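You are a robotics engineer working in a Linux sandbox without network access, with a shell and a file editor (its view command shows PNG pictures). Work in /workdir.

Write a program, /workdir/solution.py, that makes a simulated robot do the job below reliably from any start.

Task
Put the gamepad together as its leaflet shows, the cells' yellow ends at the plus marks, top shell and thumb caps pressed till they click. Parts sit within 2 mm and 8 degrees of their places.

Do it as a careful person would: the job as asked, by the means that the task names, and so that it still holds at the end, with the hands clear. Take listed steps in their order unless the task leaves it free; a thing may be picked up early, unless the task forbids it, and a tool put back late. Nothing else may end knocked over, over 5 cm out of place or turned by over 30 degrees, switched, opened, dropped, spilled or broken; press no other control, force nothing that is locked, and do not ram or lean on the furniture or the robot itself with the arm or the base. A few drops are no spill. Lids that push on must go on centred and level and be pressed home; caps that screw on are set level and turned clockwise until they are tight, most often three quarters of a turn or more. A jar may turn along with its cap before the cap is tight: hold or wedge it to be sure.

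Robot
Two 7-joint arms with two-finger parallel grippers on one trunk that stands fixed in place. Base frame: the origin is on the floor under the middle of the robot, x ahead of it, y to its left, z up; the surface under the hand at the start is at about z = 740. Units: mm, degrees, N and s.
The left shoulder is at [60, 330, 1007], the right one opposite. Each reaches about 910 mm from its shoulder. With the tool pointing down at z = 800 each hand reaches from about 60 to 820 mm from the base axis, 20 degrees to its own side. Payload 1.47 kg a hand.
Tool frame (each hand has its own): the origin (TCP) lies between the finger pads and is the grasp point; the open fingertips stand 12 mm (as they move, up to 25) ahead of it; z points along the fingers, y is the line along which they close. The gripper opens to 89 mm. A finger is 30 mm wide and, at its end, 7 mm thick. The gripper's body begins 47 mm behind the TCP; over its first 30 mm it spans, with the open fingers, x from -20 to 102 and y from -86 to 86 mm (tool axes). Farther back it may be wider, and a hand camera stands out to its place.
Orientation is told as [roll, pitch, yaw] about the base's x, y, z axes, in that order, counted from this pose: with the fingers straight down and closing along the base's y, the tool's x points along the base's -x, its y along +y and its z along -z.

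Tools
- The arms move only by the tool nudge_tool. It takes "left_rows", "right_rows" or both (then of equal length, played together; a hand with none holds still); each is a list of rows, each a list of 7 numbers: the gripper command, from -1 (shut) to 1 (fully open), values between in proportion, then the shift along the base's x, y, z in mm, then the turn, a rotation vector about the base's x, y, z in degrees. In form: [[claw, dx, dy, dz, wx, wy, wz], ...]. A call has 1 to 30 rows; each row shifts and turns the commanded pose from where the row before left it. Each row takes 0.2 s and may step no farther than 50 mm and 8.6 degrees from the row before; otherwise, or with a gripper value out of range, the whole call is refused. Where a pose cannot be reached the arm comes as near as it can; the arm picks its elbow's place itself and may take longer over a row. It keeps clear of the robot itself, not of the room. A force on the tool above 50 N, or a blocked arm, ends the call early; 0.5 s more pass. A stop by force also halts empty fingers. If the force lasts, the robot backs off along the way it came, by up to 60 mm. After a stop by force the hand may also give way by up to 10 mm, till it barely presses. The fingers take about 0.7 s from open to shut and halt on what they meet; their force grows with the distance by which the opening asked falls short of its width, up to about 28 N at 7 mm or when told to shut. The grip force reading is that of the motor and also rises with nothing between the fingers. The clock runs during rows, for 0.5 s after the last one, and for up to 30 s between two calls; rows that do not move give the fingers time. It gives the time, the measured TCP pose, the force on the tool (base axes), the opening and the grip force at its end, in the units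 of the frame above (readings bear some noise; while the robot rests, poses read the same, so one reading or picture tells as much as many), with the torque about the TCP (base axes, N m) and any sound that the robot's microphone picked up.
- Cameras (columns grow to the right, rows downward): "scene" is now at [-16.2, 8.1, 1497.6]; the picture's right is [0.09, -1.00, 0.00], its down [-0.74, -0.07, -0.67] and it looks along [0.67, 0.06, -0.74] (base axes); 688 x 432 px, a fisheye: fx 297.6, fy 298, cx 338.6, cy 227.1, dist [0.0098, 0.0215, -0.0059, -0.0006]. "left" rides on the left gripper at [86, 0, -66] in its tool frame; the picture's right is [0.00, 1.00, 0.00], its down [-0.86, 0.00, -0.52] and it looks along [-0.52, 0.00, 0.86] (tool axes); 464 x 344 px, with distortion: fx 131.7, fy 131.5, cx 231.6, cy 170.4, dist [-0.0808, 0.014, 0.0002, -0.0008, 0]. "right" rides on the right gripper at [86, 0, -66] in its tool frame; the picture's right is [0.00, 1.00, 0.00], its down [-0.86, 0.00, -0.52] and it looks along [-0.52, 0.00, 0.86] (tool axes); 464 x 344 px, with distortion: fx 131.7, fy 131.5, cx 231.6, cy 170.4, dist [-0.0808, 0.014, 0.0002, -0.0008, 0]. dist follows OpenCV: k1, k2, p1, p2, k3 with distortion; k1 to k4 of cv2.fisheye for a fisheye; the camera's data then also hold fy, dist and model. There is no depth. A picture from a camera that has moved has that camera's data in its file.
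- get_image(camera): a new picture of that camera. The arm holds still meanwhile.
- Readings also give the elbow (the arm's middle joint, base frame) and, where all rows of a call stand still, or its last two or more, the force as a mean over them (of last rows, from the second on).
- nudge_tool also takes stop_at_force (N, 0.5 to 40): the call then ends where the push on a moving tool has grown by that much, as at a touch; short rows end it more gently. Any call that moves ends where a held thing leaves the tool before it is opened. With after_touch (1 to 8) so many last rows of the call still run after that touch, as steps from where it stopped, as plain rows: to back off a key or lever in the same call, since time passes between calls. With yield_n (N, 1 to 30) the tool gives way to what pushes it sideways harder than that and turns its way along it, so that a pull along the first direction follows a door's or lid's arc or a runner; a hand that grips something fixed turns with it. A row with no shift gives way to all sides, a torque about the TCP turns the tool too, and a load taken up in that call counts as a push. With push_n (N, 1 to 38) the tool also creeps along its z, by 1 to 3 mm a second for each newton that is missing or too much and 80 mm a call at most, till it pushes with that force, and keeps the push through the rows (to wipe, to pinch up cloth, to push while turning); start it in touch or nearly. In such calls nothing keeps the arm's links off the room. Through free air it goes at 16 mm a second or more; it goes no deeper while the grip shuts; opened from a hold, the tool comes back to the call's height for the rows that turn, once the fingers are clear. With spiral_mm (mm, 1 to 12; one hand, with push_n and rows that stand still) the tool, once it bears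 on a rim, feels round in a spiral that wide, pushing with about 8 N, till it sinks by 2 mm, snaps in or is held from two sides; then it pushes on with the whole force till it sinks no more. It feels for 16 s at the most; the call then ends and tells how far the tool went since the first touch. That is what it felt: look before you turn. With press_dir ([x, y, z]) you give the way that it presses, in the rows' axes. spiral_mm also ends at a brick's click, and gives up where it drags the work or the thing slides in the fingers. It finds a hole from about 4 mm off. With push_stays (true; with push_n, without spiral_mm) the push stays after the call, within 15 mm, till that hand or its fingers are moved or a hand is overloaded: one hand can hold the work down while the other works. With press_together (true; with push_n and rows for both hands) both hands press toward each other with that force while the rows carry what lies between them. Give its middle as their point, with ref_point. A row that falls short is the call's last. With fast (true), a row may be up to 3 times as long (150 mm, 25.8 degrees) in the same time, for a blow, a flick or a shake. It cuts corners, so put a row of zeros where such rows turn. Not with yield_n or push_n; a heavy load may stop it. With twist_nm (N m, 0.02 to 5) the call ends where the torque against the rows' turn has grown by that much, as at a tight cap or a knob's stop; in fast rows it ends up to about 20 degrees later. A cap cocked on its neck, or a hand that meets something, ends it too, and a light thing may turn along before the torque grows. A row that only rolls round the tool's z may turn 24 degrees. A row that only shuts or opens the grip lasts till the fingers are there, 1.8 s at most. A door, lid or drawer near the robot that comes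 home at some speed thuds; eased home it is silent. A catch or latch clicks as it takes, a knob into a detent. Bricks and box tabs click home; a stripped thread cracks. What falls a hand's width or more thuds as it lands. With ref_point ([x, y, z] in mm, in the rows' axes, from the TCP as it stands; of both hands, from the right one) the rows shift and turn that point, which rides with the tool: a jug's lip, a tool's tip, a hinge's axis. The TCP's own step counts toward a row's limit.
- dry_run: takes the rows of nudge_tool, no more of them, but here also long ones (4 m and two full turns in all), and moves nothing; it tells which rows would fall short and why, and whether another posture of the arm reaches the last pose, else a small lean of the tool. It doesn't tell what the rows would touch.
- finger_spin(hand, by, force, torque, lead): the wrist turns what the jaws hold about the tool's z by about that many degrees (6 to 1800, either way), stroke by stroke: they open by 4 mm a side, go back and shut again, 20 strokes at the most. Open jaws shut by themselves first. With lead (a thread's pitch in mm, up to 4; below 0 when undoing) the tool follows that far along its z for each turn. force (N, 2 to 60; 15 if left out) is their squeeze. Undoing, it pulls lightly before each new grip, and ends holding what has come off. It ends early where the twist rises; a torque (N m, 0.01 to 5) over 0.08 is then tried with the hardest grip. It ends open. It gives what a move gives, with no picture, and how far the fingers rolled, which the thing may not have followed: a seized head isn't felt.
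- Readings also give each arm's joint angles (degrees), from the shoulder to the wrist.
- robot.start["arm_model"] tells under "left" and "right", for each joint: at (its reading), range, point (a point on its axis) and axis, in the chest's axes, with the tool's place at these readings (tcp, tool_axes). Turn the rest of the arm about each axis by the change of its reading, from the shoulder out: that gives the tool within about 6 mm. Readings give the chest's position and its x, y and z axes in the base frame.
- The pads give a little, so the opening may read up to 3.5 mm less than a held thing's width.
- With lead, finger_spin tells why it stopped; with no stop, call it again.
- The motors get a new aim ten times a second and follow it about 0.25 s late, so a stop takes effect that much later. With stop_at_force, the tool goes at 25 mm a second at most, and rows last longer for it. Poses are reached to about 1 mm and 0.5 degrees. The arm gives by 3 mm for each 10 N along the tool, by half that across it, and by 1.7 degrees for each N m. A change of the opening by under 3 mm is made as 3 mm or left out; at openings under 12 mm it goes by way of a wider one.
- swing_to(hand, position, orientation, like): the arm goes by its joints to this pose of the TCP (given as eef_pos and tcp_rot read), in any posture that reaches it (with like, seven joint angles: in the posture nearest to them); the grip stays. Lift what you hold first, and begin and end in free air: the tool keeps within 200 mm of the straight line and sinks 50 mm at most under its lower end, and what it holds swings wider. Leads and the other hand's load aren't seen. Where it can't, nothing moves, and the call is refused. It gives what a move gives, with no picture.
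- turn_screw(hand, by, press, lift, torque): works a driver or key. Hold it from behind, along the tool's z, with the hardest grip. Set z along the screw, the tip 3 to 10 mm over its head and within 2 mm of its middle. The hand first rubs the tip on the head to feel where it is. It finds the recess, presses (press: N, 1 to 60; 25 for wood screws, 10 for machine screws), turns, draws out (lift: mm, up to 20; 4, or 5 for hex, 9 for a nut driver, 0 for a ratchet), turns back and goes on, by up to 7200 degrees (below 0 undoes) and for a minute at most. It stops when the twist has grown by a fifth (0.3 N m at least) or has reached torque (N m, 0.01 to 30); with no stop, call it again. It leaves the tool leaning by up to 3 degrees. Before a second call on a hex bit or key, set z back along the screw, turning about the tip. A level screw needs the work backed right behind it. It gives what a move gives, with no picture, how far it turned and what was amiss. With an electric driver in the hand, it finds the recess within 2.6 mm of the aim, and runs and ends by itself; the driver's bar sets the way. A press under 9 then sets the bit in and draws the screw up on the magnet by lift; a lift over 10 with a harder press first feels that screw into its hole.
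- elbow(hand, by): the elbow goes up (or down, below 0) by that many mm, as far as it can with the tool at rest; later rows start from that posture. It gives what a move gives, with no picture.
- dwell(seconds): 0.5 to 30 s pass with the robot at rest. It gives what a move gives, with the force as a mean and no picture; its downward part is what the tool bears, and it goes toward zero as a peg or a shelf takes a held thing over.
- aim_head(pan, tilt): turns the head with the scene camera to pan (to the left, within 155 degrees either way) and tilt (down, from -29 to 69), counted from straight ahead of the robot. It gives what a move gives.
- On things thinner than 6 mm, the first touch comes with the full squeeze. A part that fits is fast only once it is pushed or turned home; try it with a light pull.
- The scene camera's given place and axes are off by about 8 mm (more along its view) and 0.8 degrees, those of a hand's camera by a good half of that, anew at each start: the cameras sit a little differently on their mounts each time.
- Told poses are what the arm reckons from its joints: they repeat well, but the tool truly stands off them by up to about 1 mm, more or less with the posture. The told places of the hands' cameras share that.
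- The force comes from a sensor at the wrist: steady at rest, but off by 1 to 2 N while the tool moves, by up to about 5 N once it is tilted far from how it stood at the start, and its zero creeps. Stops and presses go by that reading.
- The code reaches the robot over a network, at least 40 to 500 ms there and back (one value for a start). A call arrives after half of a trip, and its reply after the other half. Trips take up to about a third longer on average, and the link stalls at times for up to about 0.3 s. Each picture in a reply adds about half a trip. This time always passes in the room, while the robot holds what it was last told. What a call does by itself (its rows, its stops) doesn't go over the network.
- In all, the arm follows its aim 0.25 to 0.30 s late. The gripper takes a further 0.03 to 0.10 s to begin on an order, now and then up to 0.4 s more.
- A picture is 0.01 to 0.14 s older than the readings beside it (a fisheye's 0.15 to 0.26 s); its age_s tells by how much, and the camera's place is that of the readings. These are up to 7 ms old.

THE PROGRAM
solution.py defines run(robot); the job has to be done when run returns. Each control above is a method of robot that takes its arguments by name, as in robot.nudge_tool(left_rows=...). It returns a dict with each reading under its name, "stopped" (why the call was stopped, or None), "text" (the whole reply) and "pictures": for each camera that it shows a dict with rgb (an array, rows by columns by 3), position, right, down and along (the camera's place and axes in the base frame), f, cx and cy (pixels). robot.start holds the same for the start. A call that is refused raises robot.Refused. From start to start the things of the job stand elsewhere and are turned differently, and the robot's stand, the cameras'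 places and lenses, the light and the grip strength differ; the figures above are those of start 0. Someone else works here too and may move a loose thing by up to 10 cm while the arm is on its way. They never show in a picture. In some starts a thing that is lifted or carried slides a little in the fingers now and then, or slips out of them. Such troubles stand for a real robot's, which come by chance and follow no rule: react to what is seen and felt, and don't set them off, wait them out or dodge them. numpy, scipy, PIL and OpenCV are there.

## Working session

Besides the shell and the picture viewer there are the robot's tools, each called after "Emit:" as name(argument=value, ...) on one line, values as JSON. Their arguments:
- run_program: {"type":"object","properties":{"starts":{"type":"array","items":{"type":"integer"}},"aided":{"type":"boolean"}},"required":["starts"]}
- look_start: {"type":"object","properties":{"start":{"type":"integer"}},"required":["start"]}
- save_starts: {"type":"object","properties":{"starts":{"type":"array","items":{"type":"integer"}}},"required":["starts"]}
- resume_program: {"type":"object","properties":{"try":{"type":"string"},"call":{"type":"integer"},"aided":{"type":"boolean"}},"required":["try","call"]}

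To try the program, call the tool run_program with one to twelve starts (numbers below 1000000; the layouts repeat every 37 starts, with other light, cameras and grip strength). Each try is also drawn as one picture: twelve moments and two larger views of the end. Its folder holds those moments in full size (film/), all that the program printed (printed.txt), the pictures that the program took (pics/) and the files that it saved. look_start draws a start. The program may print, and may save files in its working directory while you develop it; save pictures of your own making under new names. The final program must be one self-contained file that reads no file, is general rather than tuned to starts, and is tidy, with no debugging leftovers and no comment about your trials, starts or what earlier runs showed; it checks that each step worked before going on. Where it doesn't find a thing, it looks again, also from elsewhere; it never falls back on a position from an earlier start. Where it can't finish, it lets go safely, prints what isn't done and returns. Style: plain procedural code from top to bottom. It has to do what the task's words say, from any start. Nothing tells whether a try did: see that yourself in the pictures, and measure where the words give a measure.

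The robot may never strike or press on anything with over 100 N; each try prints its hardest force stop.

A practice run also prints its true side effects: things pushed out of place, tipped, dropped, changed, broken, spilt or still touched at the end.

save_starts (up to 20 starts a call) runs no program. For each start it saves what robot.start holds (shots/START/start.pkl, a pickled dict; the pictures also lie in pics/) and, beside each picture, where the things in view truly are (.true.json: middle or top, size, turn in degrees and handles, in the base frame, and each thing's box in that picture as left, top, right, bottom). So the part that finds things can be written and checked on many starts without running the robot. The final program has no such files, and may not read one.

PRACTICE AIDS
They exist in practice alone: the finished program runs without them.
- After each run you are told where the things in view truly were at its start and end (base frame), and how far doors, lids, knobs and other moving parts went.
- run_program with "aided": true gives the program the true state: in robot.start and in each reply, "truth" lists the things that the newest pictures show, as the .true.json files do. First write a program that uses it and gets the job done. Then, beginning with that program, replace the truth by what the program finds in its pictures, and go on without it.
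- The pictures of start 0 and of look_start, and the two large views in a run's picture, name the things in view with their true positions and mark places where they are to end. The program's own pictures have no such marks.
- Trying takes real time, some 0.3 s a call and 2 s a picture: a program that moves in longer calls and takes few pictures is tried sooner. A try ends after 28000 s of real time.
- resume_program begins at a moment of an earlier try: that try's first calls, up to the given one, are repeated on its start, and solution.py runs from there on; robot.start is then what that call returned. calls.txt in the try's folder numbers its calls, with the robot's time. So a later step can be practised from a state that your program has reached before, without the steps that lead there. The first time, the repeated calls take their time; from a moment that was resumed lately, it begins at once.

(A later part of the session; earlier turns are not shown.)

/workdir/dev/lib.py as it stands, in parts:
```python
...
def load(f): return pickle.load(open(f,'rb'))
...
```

View /workdir/dev/a.png

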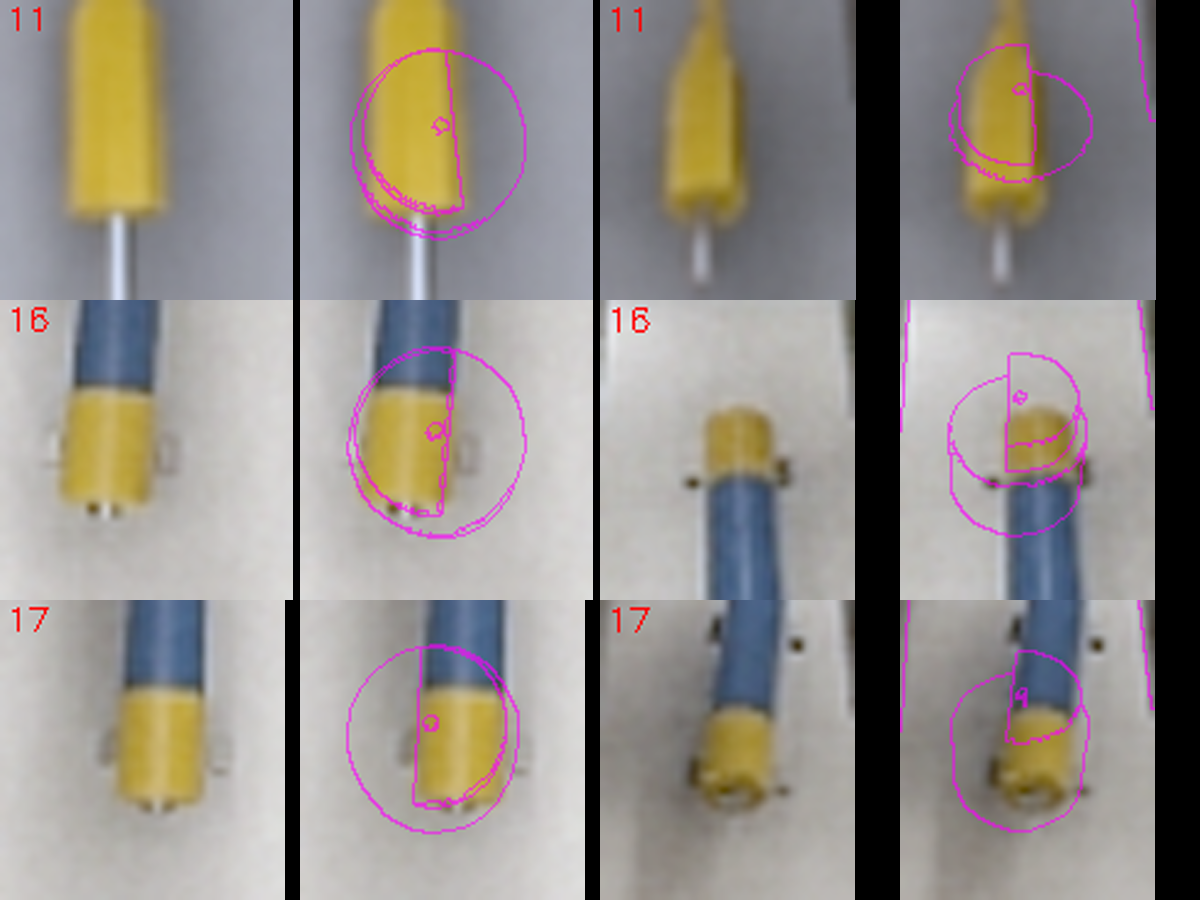

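```bash
cd /workdir && f(){ awk "/STEP $2 call/{p=1;print;next} /STEP/{p=0} p" runs/028_start$1/log.txt | awk '/let fall/,0' | grep -v "SEARCH.* q[12]" | head -$3 | sed "s/{'stop_at_force': .}//; s/stopped in row.*touch/TOUCH/" | cut -c1-170; echo; }; f 9 "left cell" 16; f 9 "left stick" 15; f 9 "top shell" 14; f 62 board 14; f 12 board 12; f 62 "right motor" 32
```

```text
   NOTE let fall 5 of 12 [582.6 111.4 814.2 | -14.6 -2.7 100.4]
  c209 [582.1 111.0 814.6 | -14.6 -2.8 100.3] F[-0.1, -0.4, -0.3] w0.0  
   SEATED True False
  c210 [582.1 111.0 814.6 | -14.6 -2.8 100.3] F[-0.1, -0.7, -0.2] w3.9  
   TRUE 213 [607, 183, 749] yaw -74.0 tilt 0 z [744.0, 754.0]
   TRUE 213 [567, 176, 749] yaw -75.0 tilt 1 z [744.0, 754.0]
   SEARCH cell [213] [607.3 186.5 740.0 | 0.0 0.0 -74.1] 3 1.76
   SEARCH cell [215] [606.9 185.1 740.0 | 0.0 0.0 -74.0] 4 1.75
   RIVALS False [('cell', 567.0, 176.0)]
  c217 [606.8 185.1 778.6 | -0.1 0.2 106.0] F[0.0, -0.6, -0.1] w19.9  
  c218 [607.1 184.6 768.3 | 0.0 0.0 106.0] F[0.1, 0.3, 2.5] w19.9  
  c219 [607.2 184.4 768.4 | -0.1 -0.0 106.0] F[-0.1, 0.0, 3.0] w16.4  
  c220 [607.3 184.4 768.3 | -0.1 -0.0 106.0] F[0.1, 0.0, 2.2] w21.1  
   NOTE laid 0 [607. 185. 740.]
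   TRUE 223 [607, 183, 749] yaw -74.0 tilt 4 z [744.0, 755.0]
   TRUE 223 [568, 176, 749] yaw -74.0 tilt 9 z [743.0, 755.0]

   NOTE let fall 10 of 13 [596.8 -20.0 811.1 | -0.1 -0.0 -89.3]
  c306 [596.4 -20.1 811.0 | 0.0 0.0 -89.4] F[0.4, 0.2, 0.6] w0.0  
   SEATED True False
  c307 [596.4 -20.1 811.0 | 0.0 0.0 -89.3] F[0.4, 0.1, 0.5] w3.9  
   TRUE 310 [681, -81, 752] yaw -97.0 tilt 0 z [740.0, 763.0]
   TRUE 310 [687, -221, 756] yaw -89.0 tilt 0 z [744.0, 767.0]
   SEARCH stick module [310] [682.0 -80.3 740.0 | 0.0 0.0 -98.0] 5 1.35
   SEARCH stick module [312] [681.5 -80.3 740.0 | 0.0 0.0 -97.2] 4 1.07
   RIVALS False [('thumb cap', 751.0, -168.0), ('menu strip', 624.0, -196.0), ('top shell', 755.0, -29.0)]
  c314 [682.3 -80.0 791.7 | 0.1 0.1 -97.1] F[0.3, 0.3, 0.5] w28.5  
  c315 [682.7 -79.9 778.3 | 0.1 0.1 -97.1] F[0.2, 0.1, 0.5] w28.5  
  c316 [683.2 -79.5 781.5 | 0.2 -0.1 -97.1] F[-0.4, -0.2, 5.0] w2.7  
  c317 [683.2 -79.5 781.6 | 0.2 -0.1 -97.1] F[0.3, 0.2, 0.5] w8.2  
   NOTE laid 0 [681. -80. 740.]
   TRUE 320 [683, -80, 752] yaw -97.0 tilt 0 z [740.0, 763.0]

   NOTE let fall 3 of 13 [762.7 -33.6 847.6 | 12.1 -7.0 89.6]
  c644 [762.8 -33.5 848.9 | 12.1 -7.0 89.6] F[-0.4, 0.4, 1.0] w0.0  
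   SEATED True False
  c645 [762.9 -33.4 848.9 | 12.1 -7.0 89.6] F[-0.4, 0.4, 1.0] w3.9  
   TRUE 648 [754, -29, 751] yaw -88.0 tilt 0 z [740.0, 762.0]
   SEARCH top shell [648] [753.4 -28.3 740.0 | 0.0 0.0 -87.9] 1 2.08
   RIVALS False [('thumb cap', 750.0, -167.0)]
  c650 [728.0 -87.6 789.8 | -0.0 0.1 -178.0] F[-0.3, 0.3, 1.1] w49.9  
  c651 [727.8 -87.4 784.9 | 0.1 0.1 -178.0] F[-0.5, 0.2, 2.1] w49.9  TOUCH
  c652 [727.7 -87.5 784.4 | -0.0 0.1 -178.0] F[-0.4, 0.3, 1.0] w55.0  
   NOTE laid 0 [753. -28. 740.]
   SEARCH top shell [655] [754.2 -28.2 740.0 | 0.0 0.0 -87.9] 1 2.07
   RIVALS False [('thumb cap', 750.0, -167.0)]
  c657 [729.1 -87.2 790.3 | -0.1 -0.0 -177.8] F[-0.4, 0.5, 1.1] w49.9  

   NOTE let fall 14 of 15 [642.7 -119.5 794.8 | -4.4 -11.1 89.5]
  c271 [642.9 -119.1 793.7 | -4.3 -11.0 89.5] F[0.4, -0.1, -0.5] w0.0  
   SEATED True False
  c272 [642.9 -119.1 793.7 | -4.3 -11.0 89.5] F[0.2, -0.2, -0.6] w3.9  
   TRUE 276 [715, -91, 743] yaw -89.0 tilt 0 z [740.0, 747.0]
   SEARCH board [276] [715.5 -91.6 740.0 | 0.0 0.0 -89.6] 2 4.33
   SEARCH board [278] [715.0 -91.8 740.0 | 0.0 0.0 -89.7] 2 1.47
   RIVALS False [('stick module', 817.0, -64.0), ('stick module', 817.0, -64.0), ('stick module', 817.0, -66.0), ('stick module', 816.0, -65.0), ('direction pad', 645.0, 
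   NOTE laid 0 [715. -92. 740.]
   SEARCH board [280] [714.9 -91.8 740.0 | 0.0 0.0 -89.6] 2 1.44
   RIVALS False [('stick module', 816.0, -64.0), ('stick module', 817.0, -64.0), ('stick module', 817.0, -65.0), ('stick module', 816.0, -65.0), ('top shell', 782.0, -112
   NOTE laid 0 [715. -92. 740.]
   SEARCH board [282] [715.1 -91.8 740.0 | 0.0 0.0 -89.6] 2 1.43
   RIVALS False [('stick module', 817.0, -64.0), ('stick module', 817.0, -64.0), ('stick module', 817.0, -66.0), ('stick module', 816.0, -65.0), ('direction pad', 645.0, 

   NOTE let fall 3 of 17 [695.2 190.9 806.1 | -0.2 0.1 112.4]
  c240 [695.2 191.0 805.9 | -0.2 0.1 112.5] F[0.1, -0.5, -0.2] w0.0  
   SEATED True False
  c241 [695.2 191.1 805.9 | -0.2 0.1 112.5] F[0.3, -0.3, -0.2] w4.0  
   TRUE 244 [708, 207, 755] yaw -66.0 tilt 0 z [752.0, 759.0]
   SEARCH board [244] [708.4 207.7 740.0 | 0.0 0.0 -65.7] 1 3.23
   RIVALS False []
   SEATED False
  c245 [700.1 242.1 837.1 | -0.1 -0.3 89.7] F[0.1, -0.3, -0.2] w88.7  
   SEARCH board [248] [708.3 207.6 740.0 | 0.0 0.0 -65.5] 1 2.09
   RIVALS False []
   SEATED False

   NOTE let fall 18 of 19 [603.2 -174.3 798.2 | -7.9 -0.0 -90.7]
  c166 [603.4 -174.4 798.3 | -8.0 -0.0 -90.7] F[0.1, 0.0, -0.8] w0.0  
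   SEATED True False
  c167 [603.4 -174.4 798.3 | -8.0 -0.0 -90.7] F[0.2, 0.1, -1.0] w3.9  
   TRUE 171 [514, -94, 750] yaw 143.0 tilt 0 z [740.0, 760.0]
   SEARCH motor [171] [625.8 -128.6 760.5 | 0.0 0.0 140.5] 1 0.65
   SEARCH motor [173] [761.0 -258.4 748.3 | 0.0 0.0 -52.0] 1 0.93
   RIVALS False [('stick module', 714.0, -267.0), ('stick module', 715.0, -266.0), ('stick module', 714.0, -266.0), ('stick module', 717.0, -321.0), ('stick module', 713.
  c175 [675.4 -194.4 798.0 | 0.1 0.2 -155.5] F[0.0, -0.1, 0.6] w30.9  
  c176 [675.0 -194.3 788.7 | 0.1 0.2 -155.5] F[-0.2, 0.3, 0.2] w30.9  
  c177 [675.2 -194.2 788.9 | 0.2 0.1 -155.5] F[-0.2, 0.3, 0.2] w0.0  
  c178 [675.2 -194.2 788.9 | 0.2 0.1 -155.4] F[-0.2, 0.3, 0.1] w3.9  
   NOTE laid 2 [ 675. -194.  748.]
   SEARCH motor [181] [638.8 -130.4 755.1 | 0.0 0.0 -90.5] 2 1.01
   SEARCH motor [183] [520.0 -97.6 748.3 | 0.0 0.0 140.2] 5 1.88
   SEARCH motor [185] [513.6 -94.0 748.3 | 0.0 0.0 138.0] 8 1.94
   RIVALS False []
  c187 [513.5 -94.6 798.4 | 0.0 0.0 138.1] F[0.3, 0.4, 0.4] w31.2  
  c188 [513.7 -94.2 780.1 | 0.0 0.0 138.1] F[0.4, 0.4, 0.4] w31.2  
  c189 [513.7 -94.2 780.4 | 0.0 0.0 138.1] F[0.1, 0.0, 0.8] w9.9  
  c190 [513.7 -94.2 780.4 | 0.0 0.0 138.1] F[0.2, 0.4, 0.3] w14.7  
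   NOTE laid 0 [514. -94. 748.]
   TRUE 193 [516, -91, 750] yaw 137.0 tilt 0 z [740.0, 760.0]
   SEARCH motor [193] [515.2 -91.7 748.3 | 0.0 0.0 135.3] 5 1.26
   RIVALS False []
  c195 [514.8 -92.5 798.4 | 0.1 0.1 135.2] F[-0.2, 0.2, 0.4] w30.3  
  c196 [515.3 -92.0 780.2 | 0.1 0.1 135.2] F[0.3, 0.0, 0.2] w30.3  
  c197 [515.3 -91.9 780.5 | 0.1 0.1 135.2] F[0.0, 0.4, 0.8] w9.9  
  c198 [515.2 -92.0 780.4 | 0.1 0.1 135.2] F[-0.3, 0.1, 0.4] w14.7  
   NOTE laid 0 [515. -92. 748.]
   TRUE 201 [518, -89, 750] yaw 135.0 tilt 0 z [740.0, 760.0]
   SEARCH motor [201] [517.2 -89.8 748.3 | 0.0 0.0 132.8] 6 1.29
```

```bash
cd /workdir/dev && export OMP_NUM_THREADS=1 OPENBLAS_NUM_THREADS=1
python3 - <<'E'
from lib import *
n=[];S=[]
for f in sorted(glob.glob('/workdir/runs/028*/pic*.pkl'))+sorted(glob.glob('/workdir/runs/027*/pic*.pkl')):
    d=load(f);n.append(len(d['truth'] or []))
print(len(n),np.bincount(n))
d=load('/workdir/runs/028_start12/pic138.pkl')
for t in d['truth']: print(t)
E
```

```text
798 [  0   0   0   0   0   0   0   0   0   0   0   0   0   7  21  33 737]
{'name': 'battery cell', 'centre': [521.0, 204.0, 749.0], 'size': [44.0, 10.0, 10.0], 'yaw': -92.0, 'tilt': 17, 'foot_top_z': [743.0, 756.0]}
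{'name': 'rumble motor', 'centre': [589.0, 175.0, 754.0], 'size': [20.0, 20.0, 20.0], 'yaw': -93.0, 'tilt': 0, 'foot_top_z': [744.0, 764.0]}
{'name': 'battery cell', 'centre': [482.0, 206.0, 749.0], 'size': [44.0, 10.0, 10.0], 'yaw': -93.0, 'tilt': 18, 'foot_top_z': [743.0, 756.0]}
{'name': 'speaker', 'centre': [532.0, -20.0, 756.0], 'size': [18.0, 18.0, 10.0], 'yaw': -81.0, 'tilt': 0, 'foot_top_z': [751.0, 761.0]}
{'name': 'gamepad board', 'centre': [708.0, 208.0, 755.0], 'size': [131.0, 49.0, 7.0], 'yaw': -66.0, 'tilt': 0, 'foot_top_z': [752.0, 759.0]}
{'name': 'direction pad', 'centre': [494.0, -186.0, 754.0], 'size': [26.0, 26.0, 21.0], 'yaw': -92.0, 'tilt': 0, 'foot_top_z': [744.0, 765.0]}
{'name': 'button pad', 'centre': [493.0, -240.0, 755.0], 'size': [27.0, 27.0, 21.0], 'yaw': -92.0, 'tilt': 0, 'foot_top_z': [744.0, 765.0]}
{'name': 'menu key strip', 'centre': [553.0, -215.0, 754.0], 'size': [32.0, 9.0, 20.0], 'yaw': -92.0, 'tilt': 0, 'foot_top_z': [744.0, 764.0]}
{'name': 'top shell', 'centre': [681.0, 8.0, 751.0], 'size': [153.0, 89.0, 22.0], 'yaw': 163.0, 'tilt': 0, 'foot_top_z': [740.0, 762.0]}
{'name': 'inner parts tray', 'centre': [533.0, 204.0, 744.0], 'size': [116.0, 164.0, 9.0], 'yaw': -93.0, 'tilt': 0, 'foot_top_z': [740.0, 749.0]}
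{'name': 'board rest', 'centre': [707.0, 208.0, 746.0], 'size': [88.0, 64.0, 12.0], 'yaw': -66.0, 'tilt': 0, 'foot_top_z': [740.0, 752.0]}
{'name': 'keys tray', 'centre': [587.0, -216.0, 744.0], 'size': [116.0, 256.0, 9.0], 'yaw': -92.0, 'tilt': 0, 'foot_top_z': [740.0, 749.0]}
{'name': 'lower shell', 'centre': [530.0, -20.0, 758.0], 'size': [153.0, 89.0, 20.0], 'yaw': -90.0, 'tilt': 0, 'foot_top_z': [748.0, 768.0]}
{'name': 'stick jig', 'centre': [738.0, -432.0, 785.0], 'size': [144.0, 76.0, 89.0], 'yaw': -90.0, 'tilt': 0, 'foot_top_z': [740.0, 829.0]}
{'name': 'drift logger', 'centre': [738.0, -598.0, 773.0], 'size': [144.0, 76.0, 66.0], 'yaw': -90.0, 'tilt': 0, 'foot_top_z': [740.0, 806.0]}
```

```bash
cd /workdir && wc -l src/*.py dev/*.py build.py && cat src/10_geom.py src/20_models.py
```

```text
   133 src/10_geom.py
   142 src/20_models.py
    83 src/25_parts.py
   214 src/30_vision.py
   115 src/35_search.py
   172 src/40_motion.py
    94 src/50_sight.py
   124 src/60_find.py
   377 src/70_job.py
    43 dev/aided.py
    20 dev/ba.py
    48 dev/ba2.py
    48 dev/base.py
    31 dev/cam.py
    30 dev/capa.py
    20 dev/capb.py
    37 dev/capx.py
    21 dev/crops.py
    22 dev/drop.py
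    41 dev/dv.py
     3 dev/ed.py
    14 dev/eh.py
    45 dev/ev.py
    29 dev/exp1.py
    69 dev/hooks.py
     9 dev/hy.py
    17 dev/inhand.py
    34 dev/lib.py
   106 dev/models_v.py
    16 dev/mos.py
    13 dev/mv.py
    31 dev/my.py
     8 dev/my2.py
    17 dev/my3.py
    18 dev/my4.py
     4 dev/o_motor.py
     9 dev/o_stick.py
    17 dev/res.py
    22 dev/sd.py
    12 dev/sh2.py
    59 dev/sh3.py
    70 dev/shape.py
    10 dev/show.py
    23 dev/sm.py
    13 dev/spk.py
    11 dev/stats.py
    24 dev/stats2.py
    10 dev/t1.py
    27 dev/t2.py
    14 dev/t3.py
    12 dev/t4.py
    19 dev/t5.py
    14 dev/t6.py
     9 dev/t7.py
    13 dev/t8.py
    21 dev/t9.py
    19 dev/ti.py
     9 dev/ti2.py
    22 dev/ti3.py
    18 dev/tm.py
    21 dev/tm2.py
    24 dev/tob.py
    30 dev/topx.py
    21 dev/tp.py
    20 dev/ts.py
     7 dev/ts2.py
    20 dev/ts3.py
    20 dev/ts4.py
     7 dev/ts5.py
    23 dev/tz.py
    11 dev/vf.py
    17 dev/vk.py
    11 dev/vk2.py
    18 dev/vm.py
    14 dev/vw.py
     4 build.py
  2993 total
"""Puts the gamepad together.

The hand cameras find each part by matching a drawn model of it to the picture. The part is lowered
into its seat by touch, looked at, and felt or pressed home with the shut fingertips.
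"""
from itertools import product
from types import SimpleNamespace

import cv2
import numpy as np
from scipy.spatial.transform import Rotation


# ---------------------------------------------------------------- poses

def frame(at=(0, 0, 0), yaw=0.0, turn=(0, 0, 0)):
    """A 4 x 4 pose: turned by yaw about z, then by a rotation vector, then shifted."""
    pose = np.eye(4)
    pose[:3, :3] = (Rotation.from_rotvec(turn, degrees=True)
                    * Rotation.from_euler("z", yaw, degrees=True)).as_matrix()
    pose[:3, 3] = at
    return pose


def carry(pose, points):
    return np.asarray(points, float) @ pose[:3, :3].T + pose[:3, 3]


def inv(pose):
    return np.linalg.inv(pose)


def turn_of(pose):
    return Rotation.from_matrix(pose[:3, :3]).as_rotvec(degrees=True)


def yaw_of(pose):
    return np.degrees(np.arctan2(pose[1, 0], pose[0, 0]))


def tilt_of(pose):
    return np.degrees(np.arccos(np.clip(pose[2, 2], -1, 1)))


def wrap(angle, period=360.0):
    return (angle + period / 2) % period - period / 2


def norm(vector):
    return float(np.linalg.norm(vector))


def apart(one, other):
    return norm(one["pose"][:2, 3] - other["pose"][:2, 3])


# ---------------------------------------------------------------- shapes
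# A face is (loops, colour); its first loop runs anticlockwise seen from outside.

def circle(x, y, radius, start=0.0, end=360.0):
    steps = max(3, round(abs(end - start) / 360 * np.clip(2.2 * radius + 6, 10, 32)))
    angles = np.radians(np.linspace(start, end, steps + 1))[:-1 if end - start == 360 else None]
    return np.c_[x + radius * np.cos(angles), y + radius * np.sin(angles)]


def oblong(x, y, half_x, half_y, cut=0.0):
    """A rectangle, with its far right corner cut off if asked."""
    corner = [(half_x, half_y - cut), (half_x - cut, half_y)] if cut else [(half_x, half_y)]
    return np.array([(-half_x, -half_y), (half_x, -half_y), *corner, (-half_x, half_y)]) + (x, y)


def grown(outline, by):
    edges = np.roll(outline, -1, 0) - outline
    after = edges[:, ::-1] * (1, -1) / np.linalg.norm(edges, axis=1, keepdims=True)
    before = np.roll(after, 1, 0)
    return outline + by * (before + after) / (1 + (before * after).sum(1, keepdims=True))


def raised(outline, z):
    return np.c_[outline, np.full(len(outline), z)]


def flat(outline, z, colour, holes=()):
    return [([raised(loop, z) for loop in (outline, *holes)], colour)]


def swept(outline, profile, colour):
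    """Walls that follow an outline; the profile lists (growth, z), up the outside first."""
    faces = []
    for (grow0, z0), (grow1, z1) in zip(profile, profile[1:]):
        low, high = grown(outline, grow0), grown(outline, grow1)
        if z0 == z1:
            faces += flat(low, z0, colour, [high])
            continue
        low, high = raised(low, z0), raised(high, z1)
        faces += [([np.array([low[i - 1], low[i], high[i], high[i - 1]])], colour)
                  for i in range(len(low))]
    return faces


def solid(outline, profile, colour, top=None):
    under = [([raised(grown(outline, profile[0][0]), profile[0][1])[::-1]], colour)]
    lid = flat(grown(outline, profile[-1][0]), profile[-1][1], top or colour)
    return under + swept(outline, profile, colour) + lid


def block(outline, z0, z1, colour, top=None):
    return solid(outline, [(0, z0), (0, z1)], colour, top)


def moved(faces, pose):
    return [([carry(pose, loop) for loop in loops], colour) for loops, colour in faces]


def mesh(faces):
    """Pack faces for drawing. Long edges are split, as the lens bends them."""
    points, spans, normals, count = [], [], [], 0
    for loops, _ in faces:
        normal = np.cross(loops[0], np.roll(loops[0], -1, 0)).sum(0)
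        normals.append(normal / norm(normal))
        spans.append([])
        for loop in loops:
            for a, b in zip(loop, np.roll(loop, -1, 0)):
                pieces = int(norm(b - a) // 9) + 1
                points += [a + (b - a) * i / pieces for i in range(pieces)]
            spans[-1].append((count, len(points)))
            count = len(points)
    return dict(points=np.array(points), spans=spans, normals=np.array(normals),
                first=np.array([span[0][0] for span in spans]),
                colours=np.array([colour for _, colour in faces], np.float32),
                polish=np.array([POLISHED.index(colour) + 1 if colour in POLISHED else 0 for _, colour in faces]))




# ---------------------------------------------------------------- what the things look like
# Each thing's frame lies in its underside: x to the player's right, y away from the player.

PALE, WHITE, STEEL, GOLD = (0.98, 0.97, 0.94), (1.1, 1.1, 1.1), (1.0, 1.0, 1.0), (0.85, 0.62, 0.2)
SLATE, COAL, GREEN = (0.42, 0.44, 0.5), (0.22, 0.22, 0.24), (0.25, 0.5, 0.32)
TEAL, YELLOW, BLUE = (0.2, 0.62, 0.56), (1.0, 0.8, 0.22), (0.25, 0.42, 0.68)
ORANGE, RED, PURPLE = (0.85, 0.44, 0.22), (0.85, 0.27, 0.23), (0.47, 0.32, 0.68)
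SHADE = (0.15, 0.2, 0.15)
POLISHED = CHROME, CHROME_SIDE, BRASS, BRASS_SIDE = (
    (1.25, 1.25, 1.3), (1.25, 1.22, 1.13), (1.2, 0.9, 0.25), (1.2, 0.85, 0.2))
CROSS = ((1, 0), (0, 1), (-1, 0), (0, -1))
FLOOR, RIM, POSTS, BOARD_TOP = 3.0, 11.8, 14.7, 2.2


def shell_outline():
    half = np.vstack([circle(32.6, -20, 5.6, 90, 17), circle(58.07, -26.34, 18.42, 191, 366),
                      [(70.3, 12.3)], circle(61.07, 35.88, 8.55, 0, 90)])
    return np.vstack([half, half[::-1] * (-1, 1)])


def fixture_faces():
    faces = block(oblong(0, 1, 87.25, 56.6), -8, 0.3, PALE)
    for side in (-1, 1):
        for x, y in ((76.4, 22.4), (39.9, 50.75), (20.05, -20.85)):
            faces += solid(circle(side * x, y, 5.8), [(0, 0), (0, 7.2), (-0.8, 8.2)], COAL)
    return faces


def lower_shell_faces():
    def ring(x, y, radius, top):
        return swept(circle(x, y, radius), [(1.9, FLOOR), (1.9, top), (0.3, top), (0, top - 1), (0, FLOOR)], SLATE)

    outline = shell_outline()
    faces = (swept(outline, [(0, 0), (0, RIM), (-2.3, RIM)], SLATE) + flat(grown(outline, -2.3), FLOOR, SLATE)
             + swept(outline, [(-2.3, RIM), (-2.3, FLOOR)], COAL) + ring(0, 1.7, 9.7, 7.1))
    for side in (-1, 1):
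        faces += ring(side * 57.5, -26.45, 10.6, 8.9) + block(circle(side * 56.9, 35.6, 2.55), FLOOR, POSTS, SLATE)
        faces += block(circle(side * 52, 0.6, 4), FLOOR, POSTS, SLATE)
        faces += solid(circle(side * 52, 0.6, 1.63), [(0, POSTS), (0, 17.8), (-0.8, 20.3)], SLATE)
        slot = side * 27
        for end in (-1, 1):
            faces += block(oblong(slot + end * 23.5, 24.6, 0.66, 4.9), FLOOR, 10.7, SLATE, STEEL)
            for y in (17.7, 31.5):
                faces += block(oblong(slot + end * 15, y, 1.8, 1), FLOOR, 8.65, COAL, SLATE)
        for mark in ((slot + 18.9, 37, 2.2, 0.4), (slot + 18.9, 37, 0.4, 2.2), (slot + 21.7, 24.6, 1.2, 4.5)):
            faces += flat(oblong(*mark), FLOOR + 0.2, GOLD)
    return faces


def board_faces():
    def walls(outline):
        return swept(outline, [(1.55, BOARD_TOP), (1.55, 6.05), (0.4, 6.05), (0, 5.9), (0, BOARD_TOP)], WHITE)

    face = BOARD_TOP + 0.3
    faces = block(oblong(0, 0, 64.7, 24.9), 0, BOARD_TOP, GREEN) + walls(oblong(0, 15.9, 16.45, 5.05))
    faces += walls(oblong(-49, 8, 13.55, 13.55)) + walls(oblong(49, 8, 14, 14, 4.8))
    for x in (-10, 0, 10):
        faces += flat(circle(x, 15.9, 3), face, GOLD)
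    for side in (-1, 1):
        faces += walls(oblong(side * 19, -11.3, 12.6, 11.25, 6.4))
        faces += flat(circle(side * 52, -15, 2.15), face, (0.1, 0.15, 0.1))
        for x, y in CROSS:
            faces += flat(circle(side * 49 + 8 * x, 8 + 8 * y, 3), face, GOLD)
        for strip in range(-2, 3):
            faces += flat(oblong(side * 19.85 + 2.5 * strip, -11.15, 0.7, 6), face, GOLD)
        for x, y in ((26, 13.85), (41, -17)):
            faces += block(oblong(side * x, y, 3.45, 3.45), BOARD_TOP, 3.5, COAL)
    return faces


def speaker_faces():
    return (solid(circle(0, 0, 8.95), [(0, 0), (0, 8.65), (-0.7, 9.35)], ORANGE)
            + flat(circle(0, 0, 6.6), 9.45, (0.26, 0.26, 0.28)))


def motor_faces():
    return (block(circle(0, 0, 9.8), 0, 12.9, CHROME_SIDE, CHROME) + block(circle(0, 0, 0.7), 12.9, 20.2, WHITE)
            + block(circle(0, 0.1, 8.1, -10, 190), 14.3, 19.9, BRASS_SIDE, BRASS))


def cell_faces():
    faces = (block(circle(0, 0, 5.15), -21.5, 9.2, BLUE) + block(circle(0, 0, 5.15), 9.2, 21.2, YELLOW)
             + block(circle(0, 0, 1.8), 21.2, 22.2, STEEL))
    return moved(faces, frame((0, 0, 5.15), turn=(0, 90, 0)))


def stick_faces():
    gimbal, dark_teal = np.vstack([circle(-0.9, -0.15, 5.2, -90, 90), [(-6.1, 4.2), (-6.1, -5)]]), (0.16, 0.5, 0.48)
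    return (block(oblong(0, 0, 12, 10.45, 5.5), 0, 2.9, (0.25, 0.33, 0.55), (0.14, 0.21, 0.41))
            + block(oblong(-0.9, 0.25, 6.4, 6.3), 2.9, 14.5, CHROME_SIDE, CHROME)
            + flat(gimbal, 15.4, (0.21, 0.13, 0.14))
            + block(oblong(-9, 0.05, 1.3, 4.65), 2.9, 13.75, dark_teal)
            + block(oblong(-1.4, 8.4, 4.6, 1.45), 2.9, 14.2, dark_teal)
            + block(oblong(-10, 0.25, 0.4, 1.8), 7.85, 11.4, STEEL)
            + block(oblong(7.65, 0.25, 1.65, 4.15), 2.9, 7, (0.25, 0.39, 0.4))
            + block(oblong(-1.2, 0, 1.8, 1.6), 14.5, 22.7, (0.2, 0.17, 0.18)))


def direction_pad_faces():
    return (block(oblong(0, 0, 12.85, 12.85), 0, 1.8, (0.27, 0.27, 0.28))
            + block(circle(0, 0, 11.2), 1.8, 17.4, (0.3, 0.3, 0.31))
            + block(oblong(0, 0, 10.85, 3.5), 17.4, 20.15, (0.47, 0.48, 0.53))
            + block(oblong(0, 0, 3.5, 10.85), 17.4, 20.15, (0.47, 0.48, 0.53)))


def button_pad_faces():
    faces = block(oblong(0, 0, 13.45, 13.45, 3.9), 0, 2.05, (0.75, 0.75, 0.76))
    for (x, y), colour in zip(CROSS, ((1.0, 0.5, 0.2), TEAL, YELLOW, (0.3, 0.48, 0.8))):
        faces += solid(circle(8.45 * x, 8.45 * y, 4.05), [(0, 2.05), (0, 18.55), (-0.8, 20.45)], colour,
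                       tuple(0.85 * value + 0.2 for value in colour))
    return faces


def menu_strip_faces():
    faces = block(oblong(0, 0, 15.85, 4.35), 0, 1.7, PURPLE) + block(oblong(0, 0, 12.5, 3), 1.7, 16.25, PURPLE)
    for x in (-10, 0, 10):
        faces += block(circle(x, 0, 2.7), 16.25, 18.6, PURPLE)
    return faces


def top_shell_faces():
    holes = [circle(-19, 4.5, 9.6), circle(19, 4.5, 9.6), circle(-48.95, 23.45, 12.65),
             np.vstack([circle(11.2, 31.4, 3.9, -90, 90), circle(-11.2, 31.4, 3.9, 90, 270)])]
    holes += [circle(48.95 + 8.55 * x, 23.45 + 8.55 * y, 4.9) for x, y in CROSS]
    faces = swept(shell_outline(), [(0.15, 0), (0.15, 20.9), (-0.25, 21.9)], WHITE)
    faces += flat(grown(shell_outline(), -0.25), 21.9, WHITE, holes)
    for number, hole in enumerate(holes):
        faces += swept(hole, [(0, 21.9), (0, 19.9)], (0.9, 0.9, 0.9))
        faces += flat(grown(hole, 9), 12, SHADE) if number < 2 else flat(hole, 19.9, SHADE)
    return faces


def thumb_cap_faces():
    profile = [(-0.7, 0), (-0.7, 1.2), (-2, 3), (-4.5, 4.5), (-4.5, 9.5), (0, 10.6), (0, 13.5), (-1.15, 14.6)]
    return solid(circle(0, 0, 8.95), profile, RED)


def finger_faces():
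    """One finger, with its tip at z = 0 and its pad in the plane y = 0."""
    return block(oblong(0, 3.3, 14.5, 3.3), 0.8, 42, COAL) + block(oblong(0, 10, 9, 3.4), 10, 42, COAL)
```

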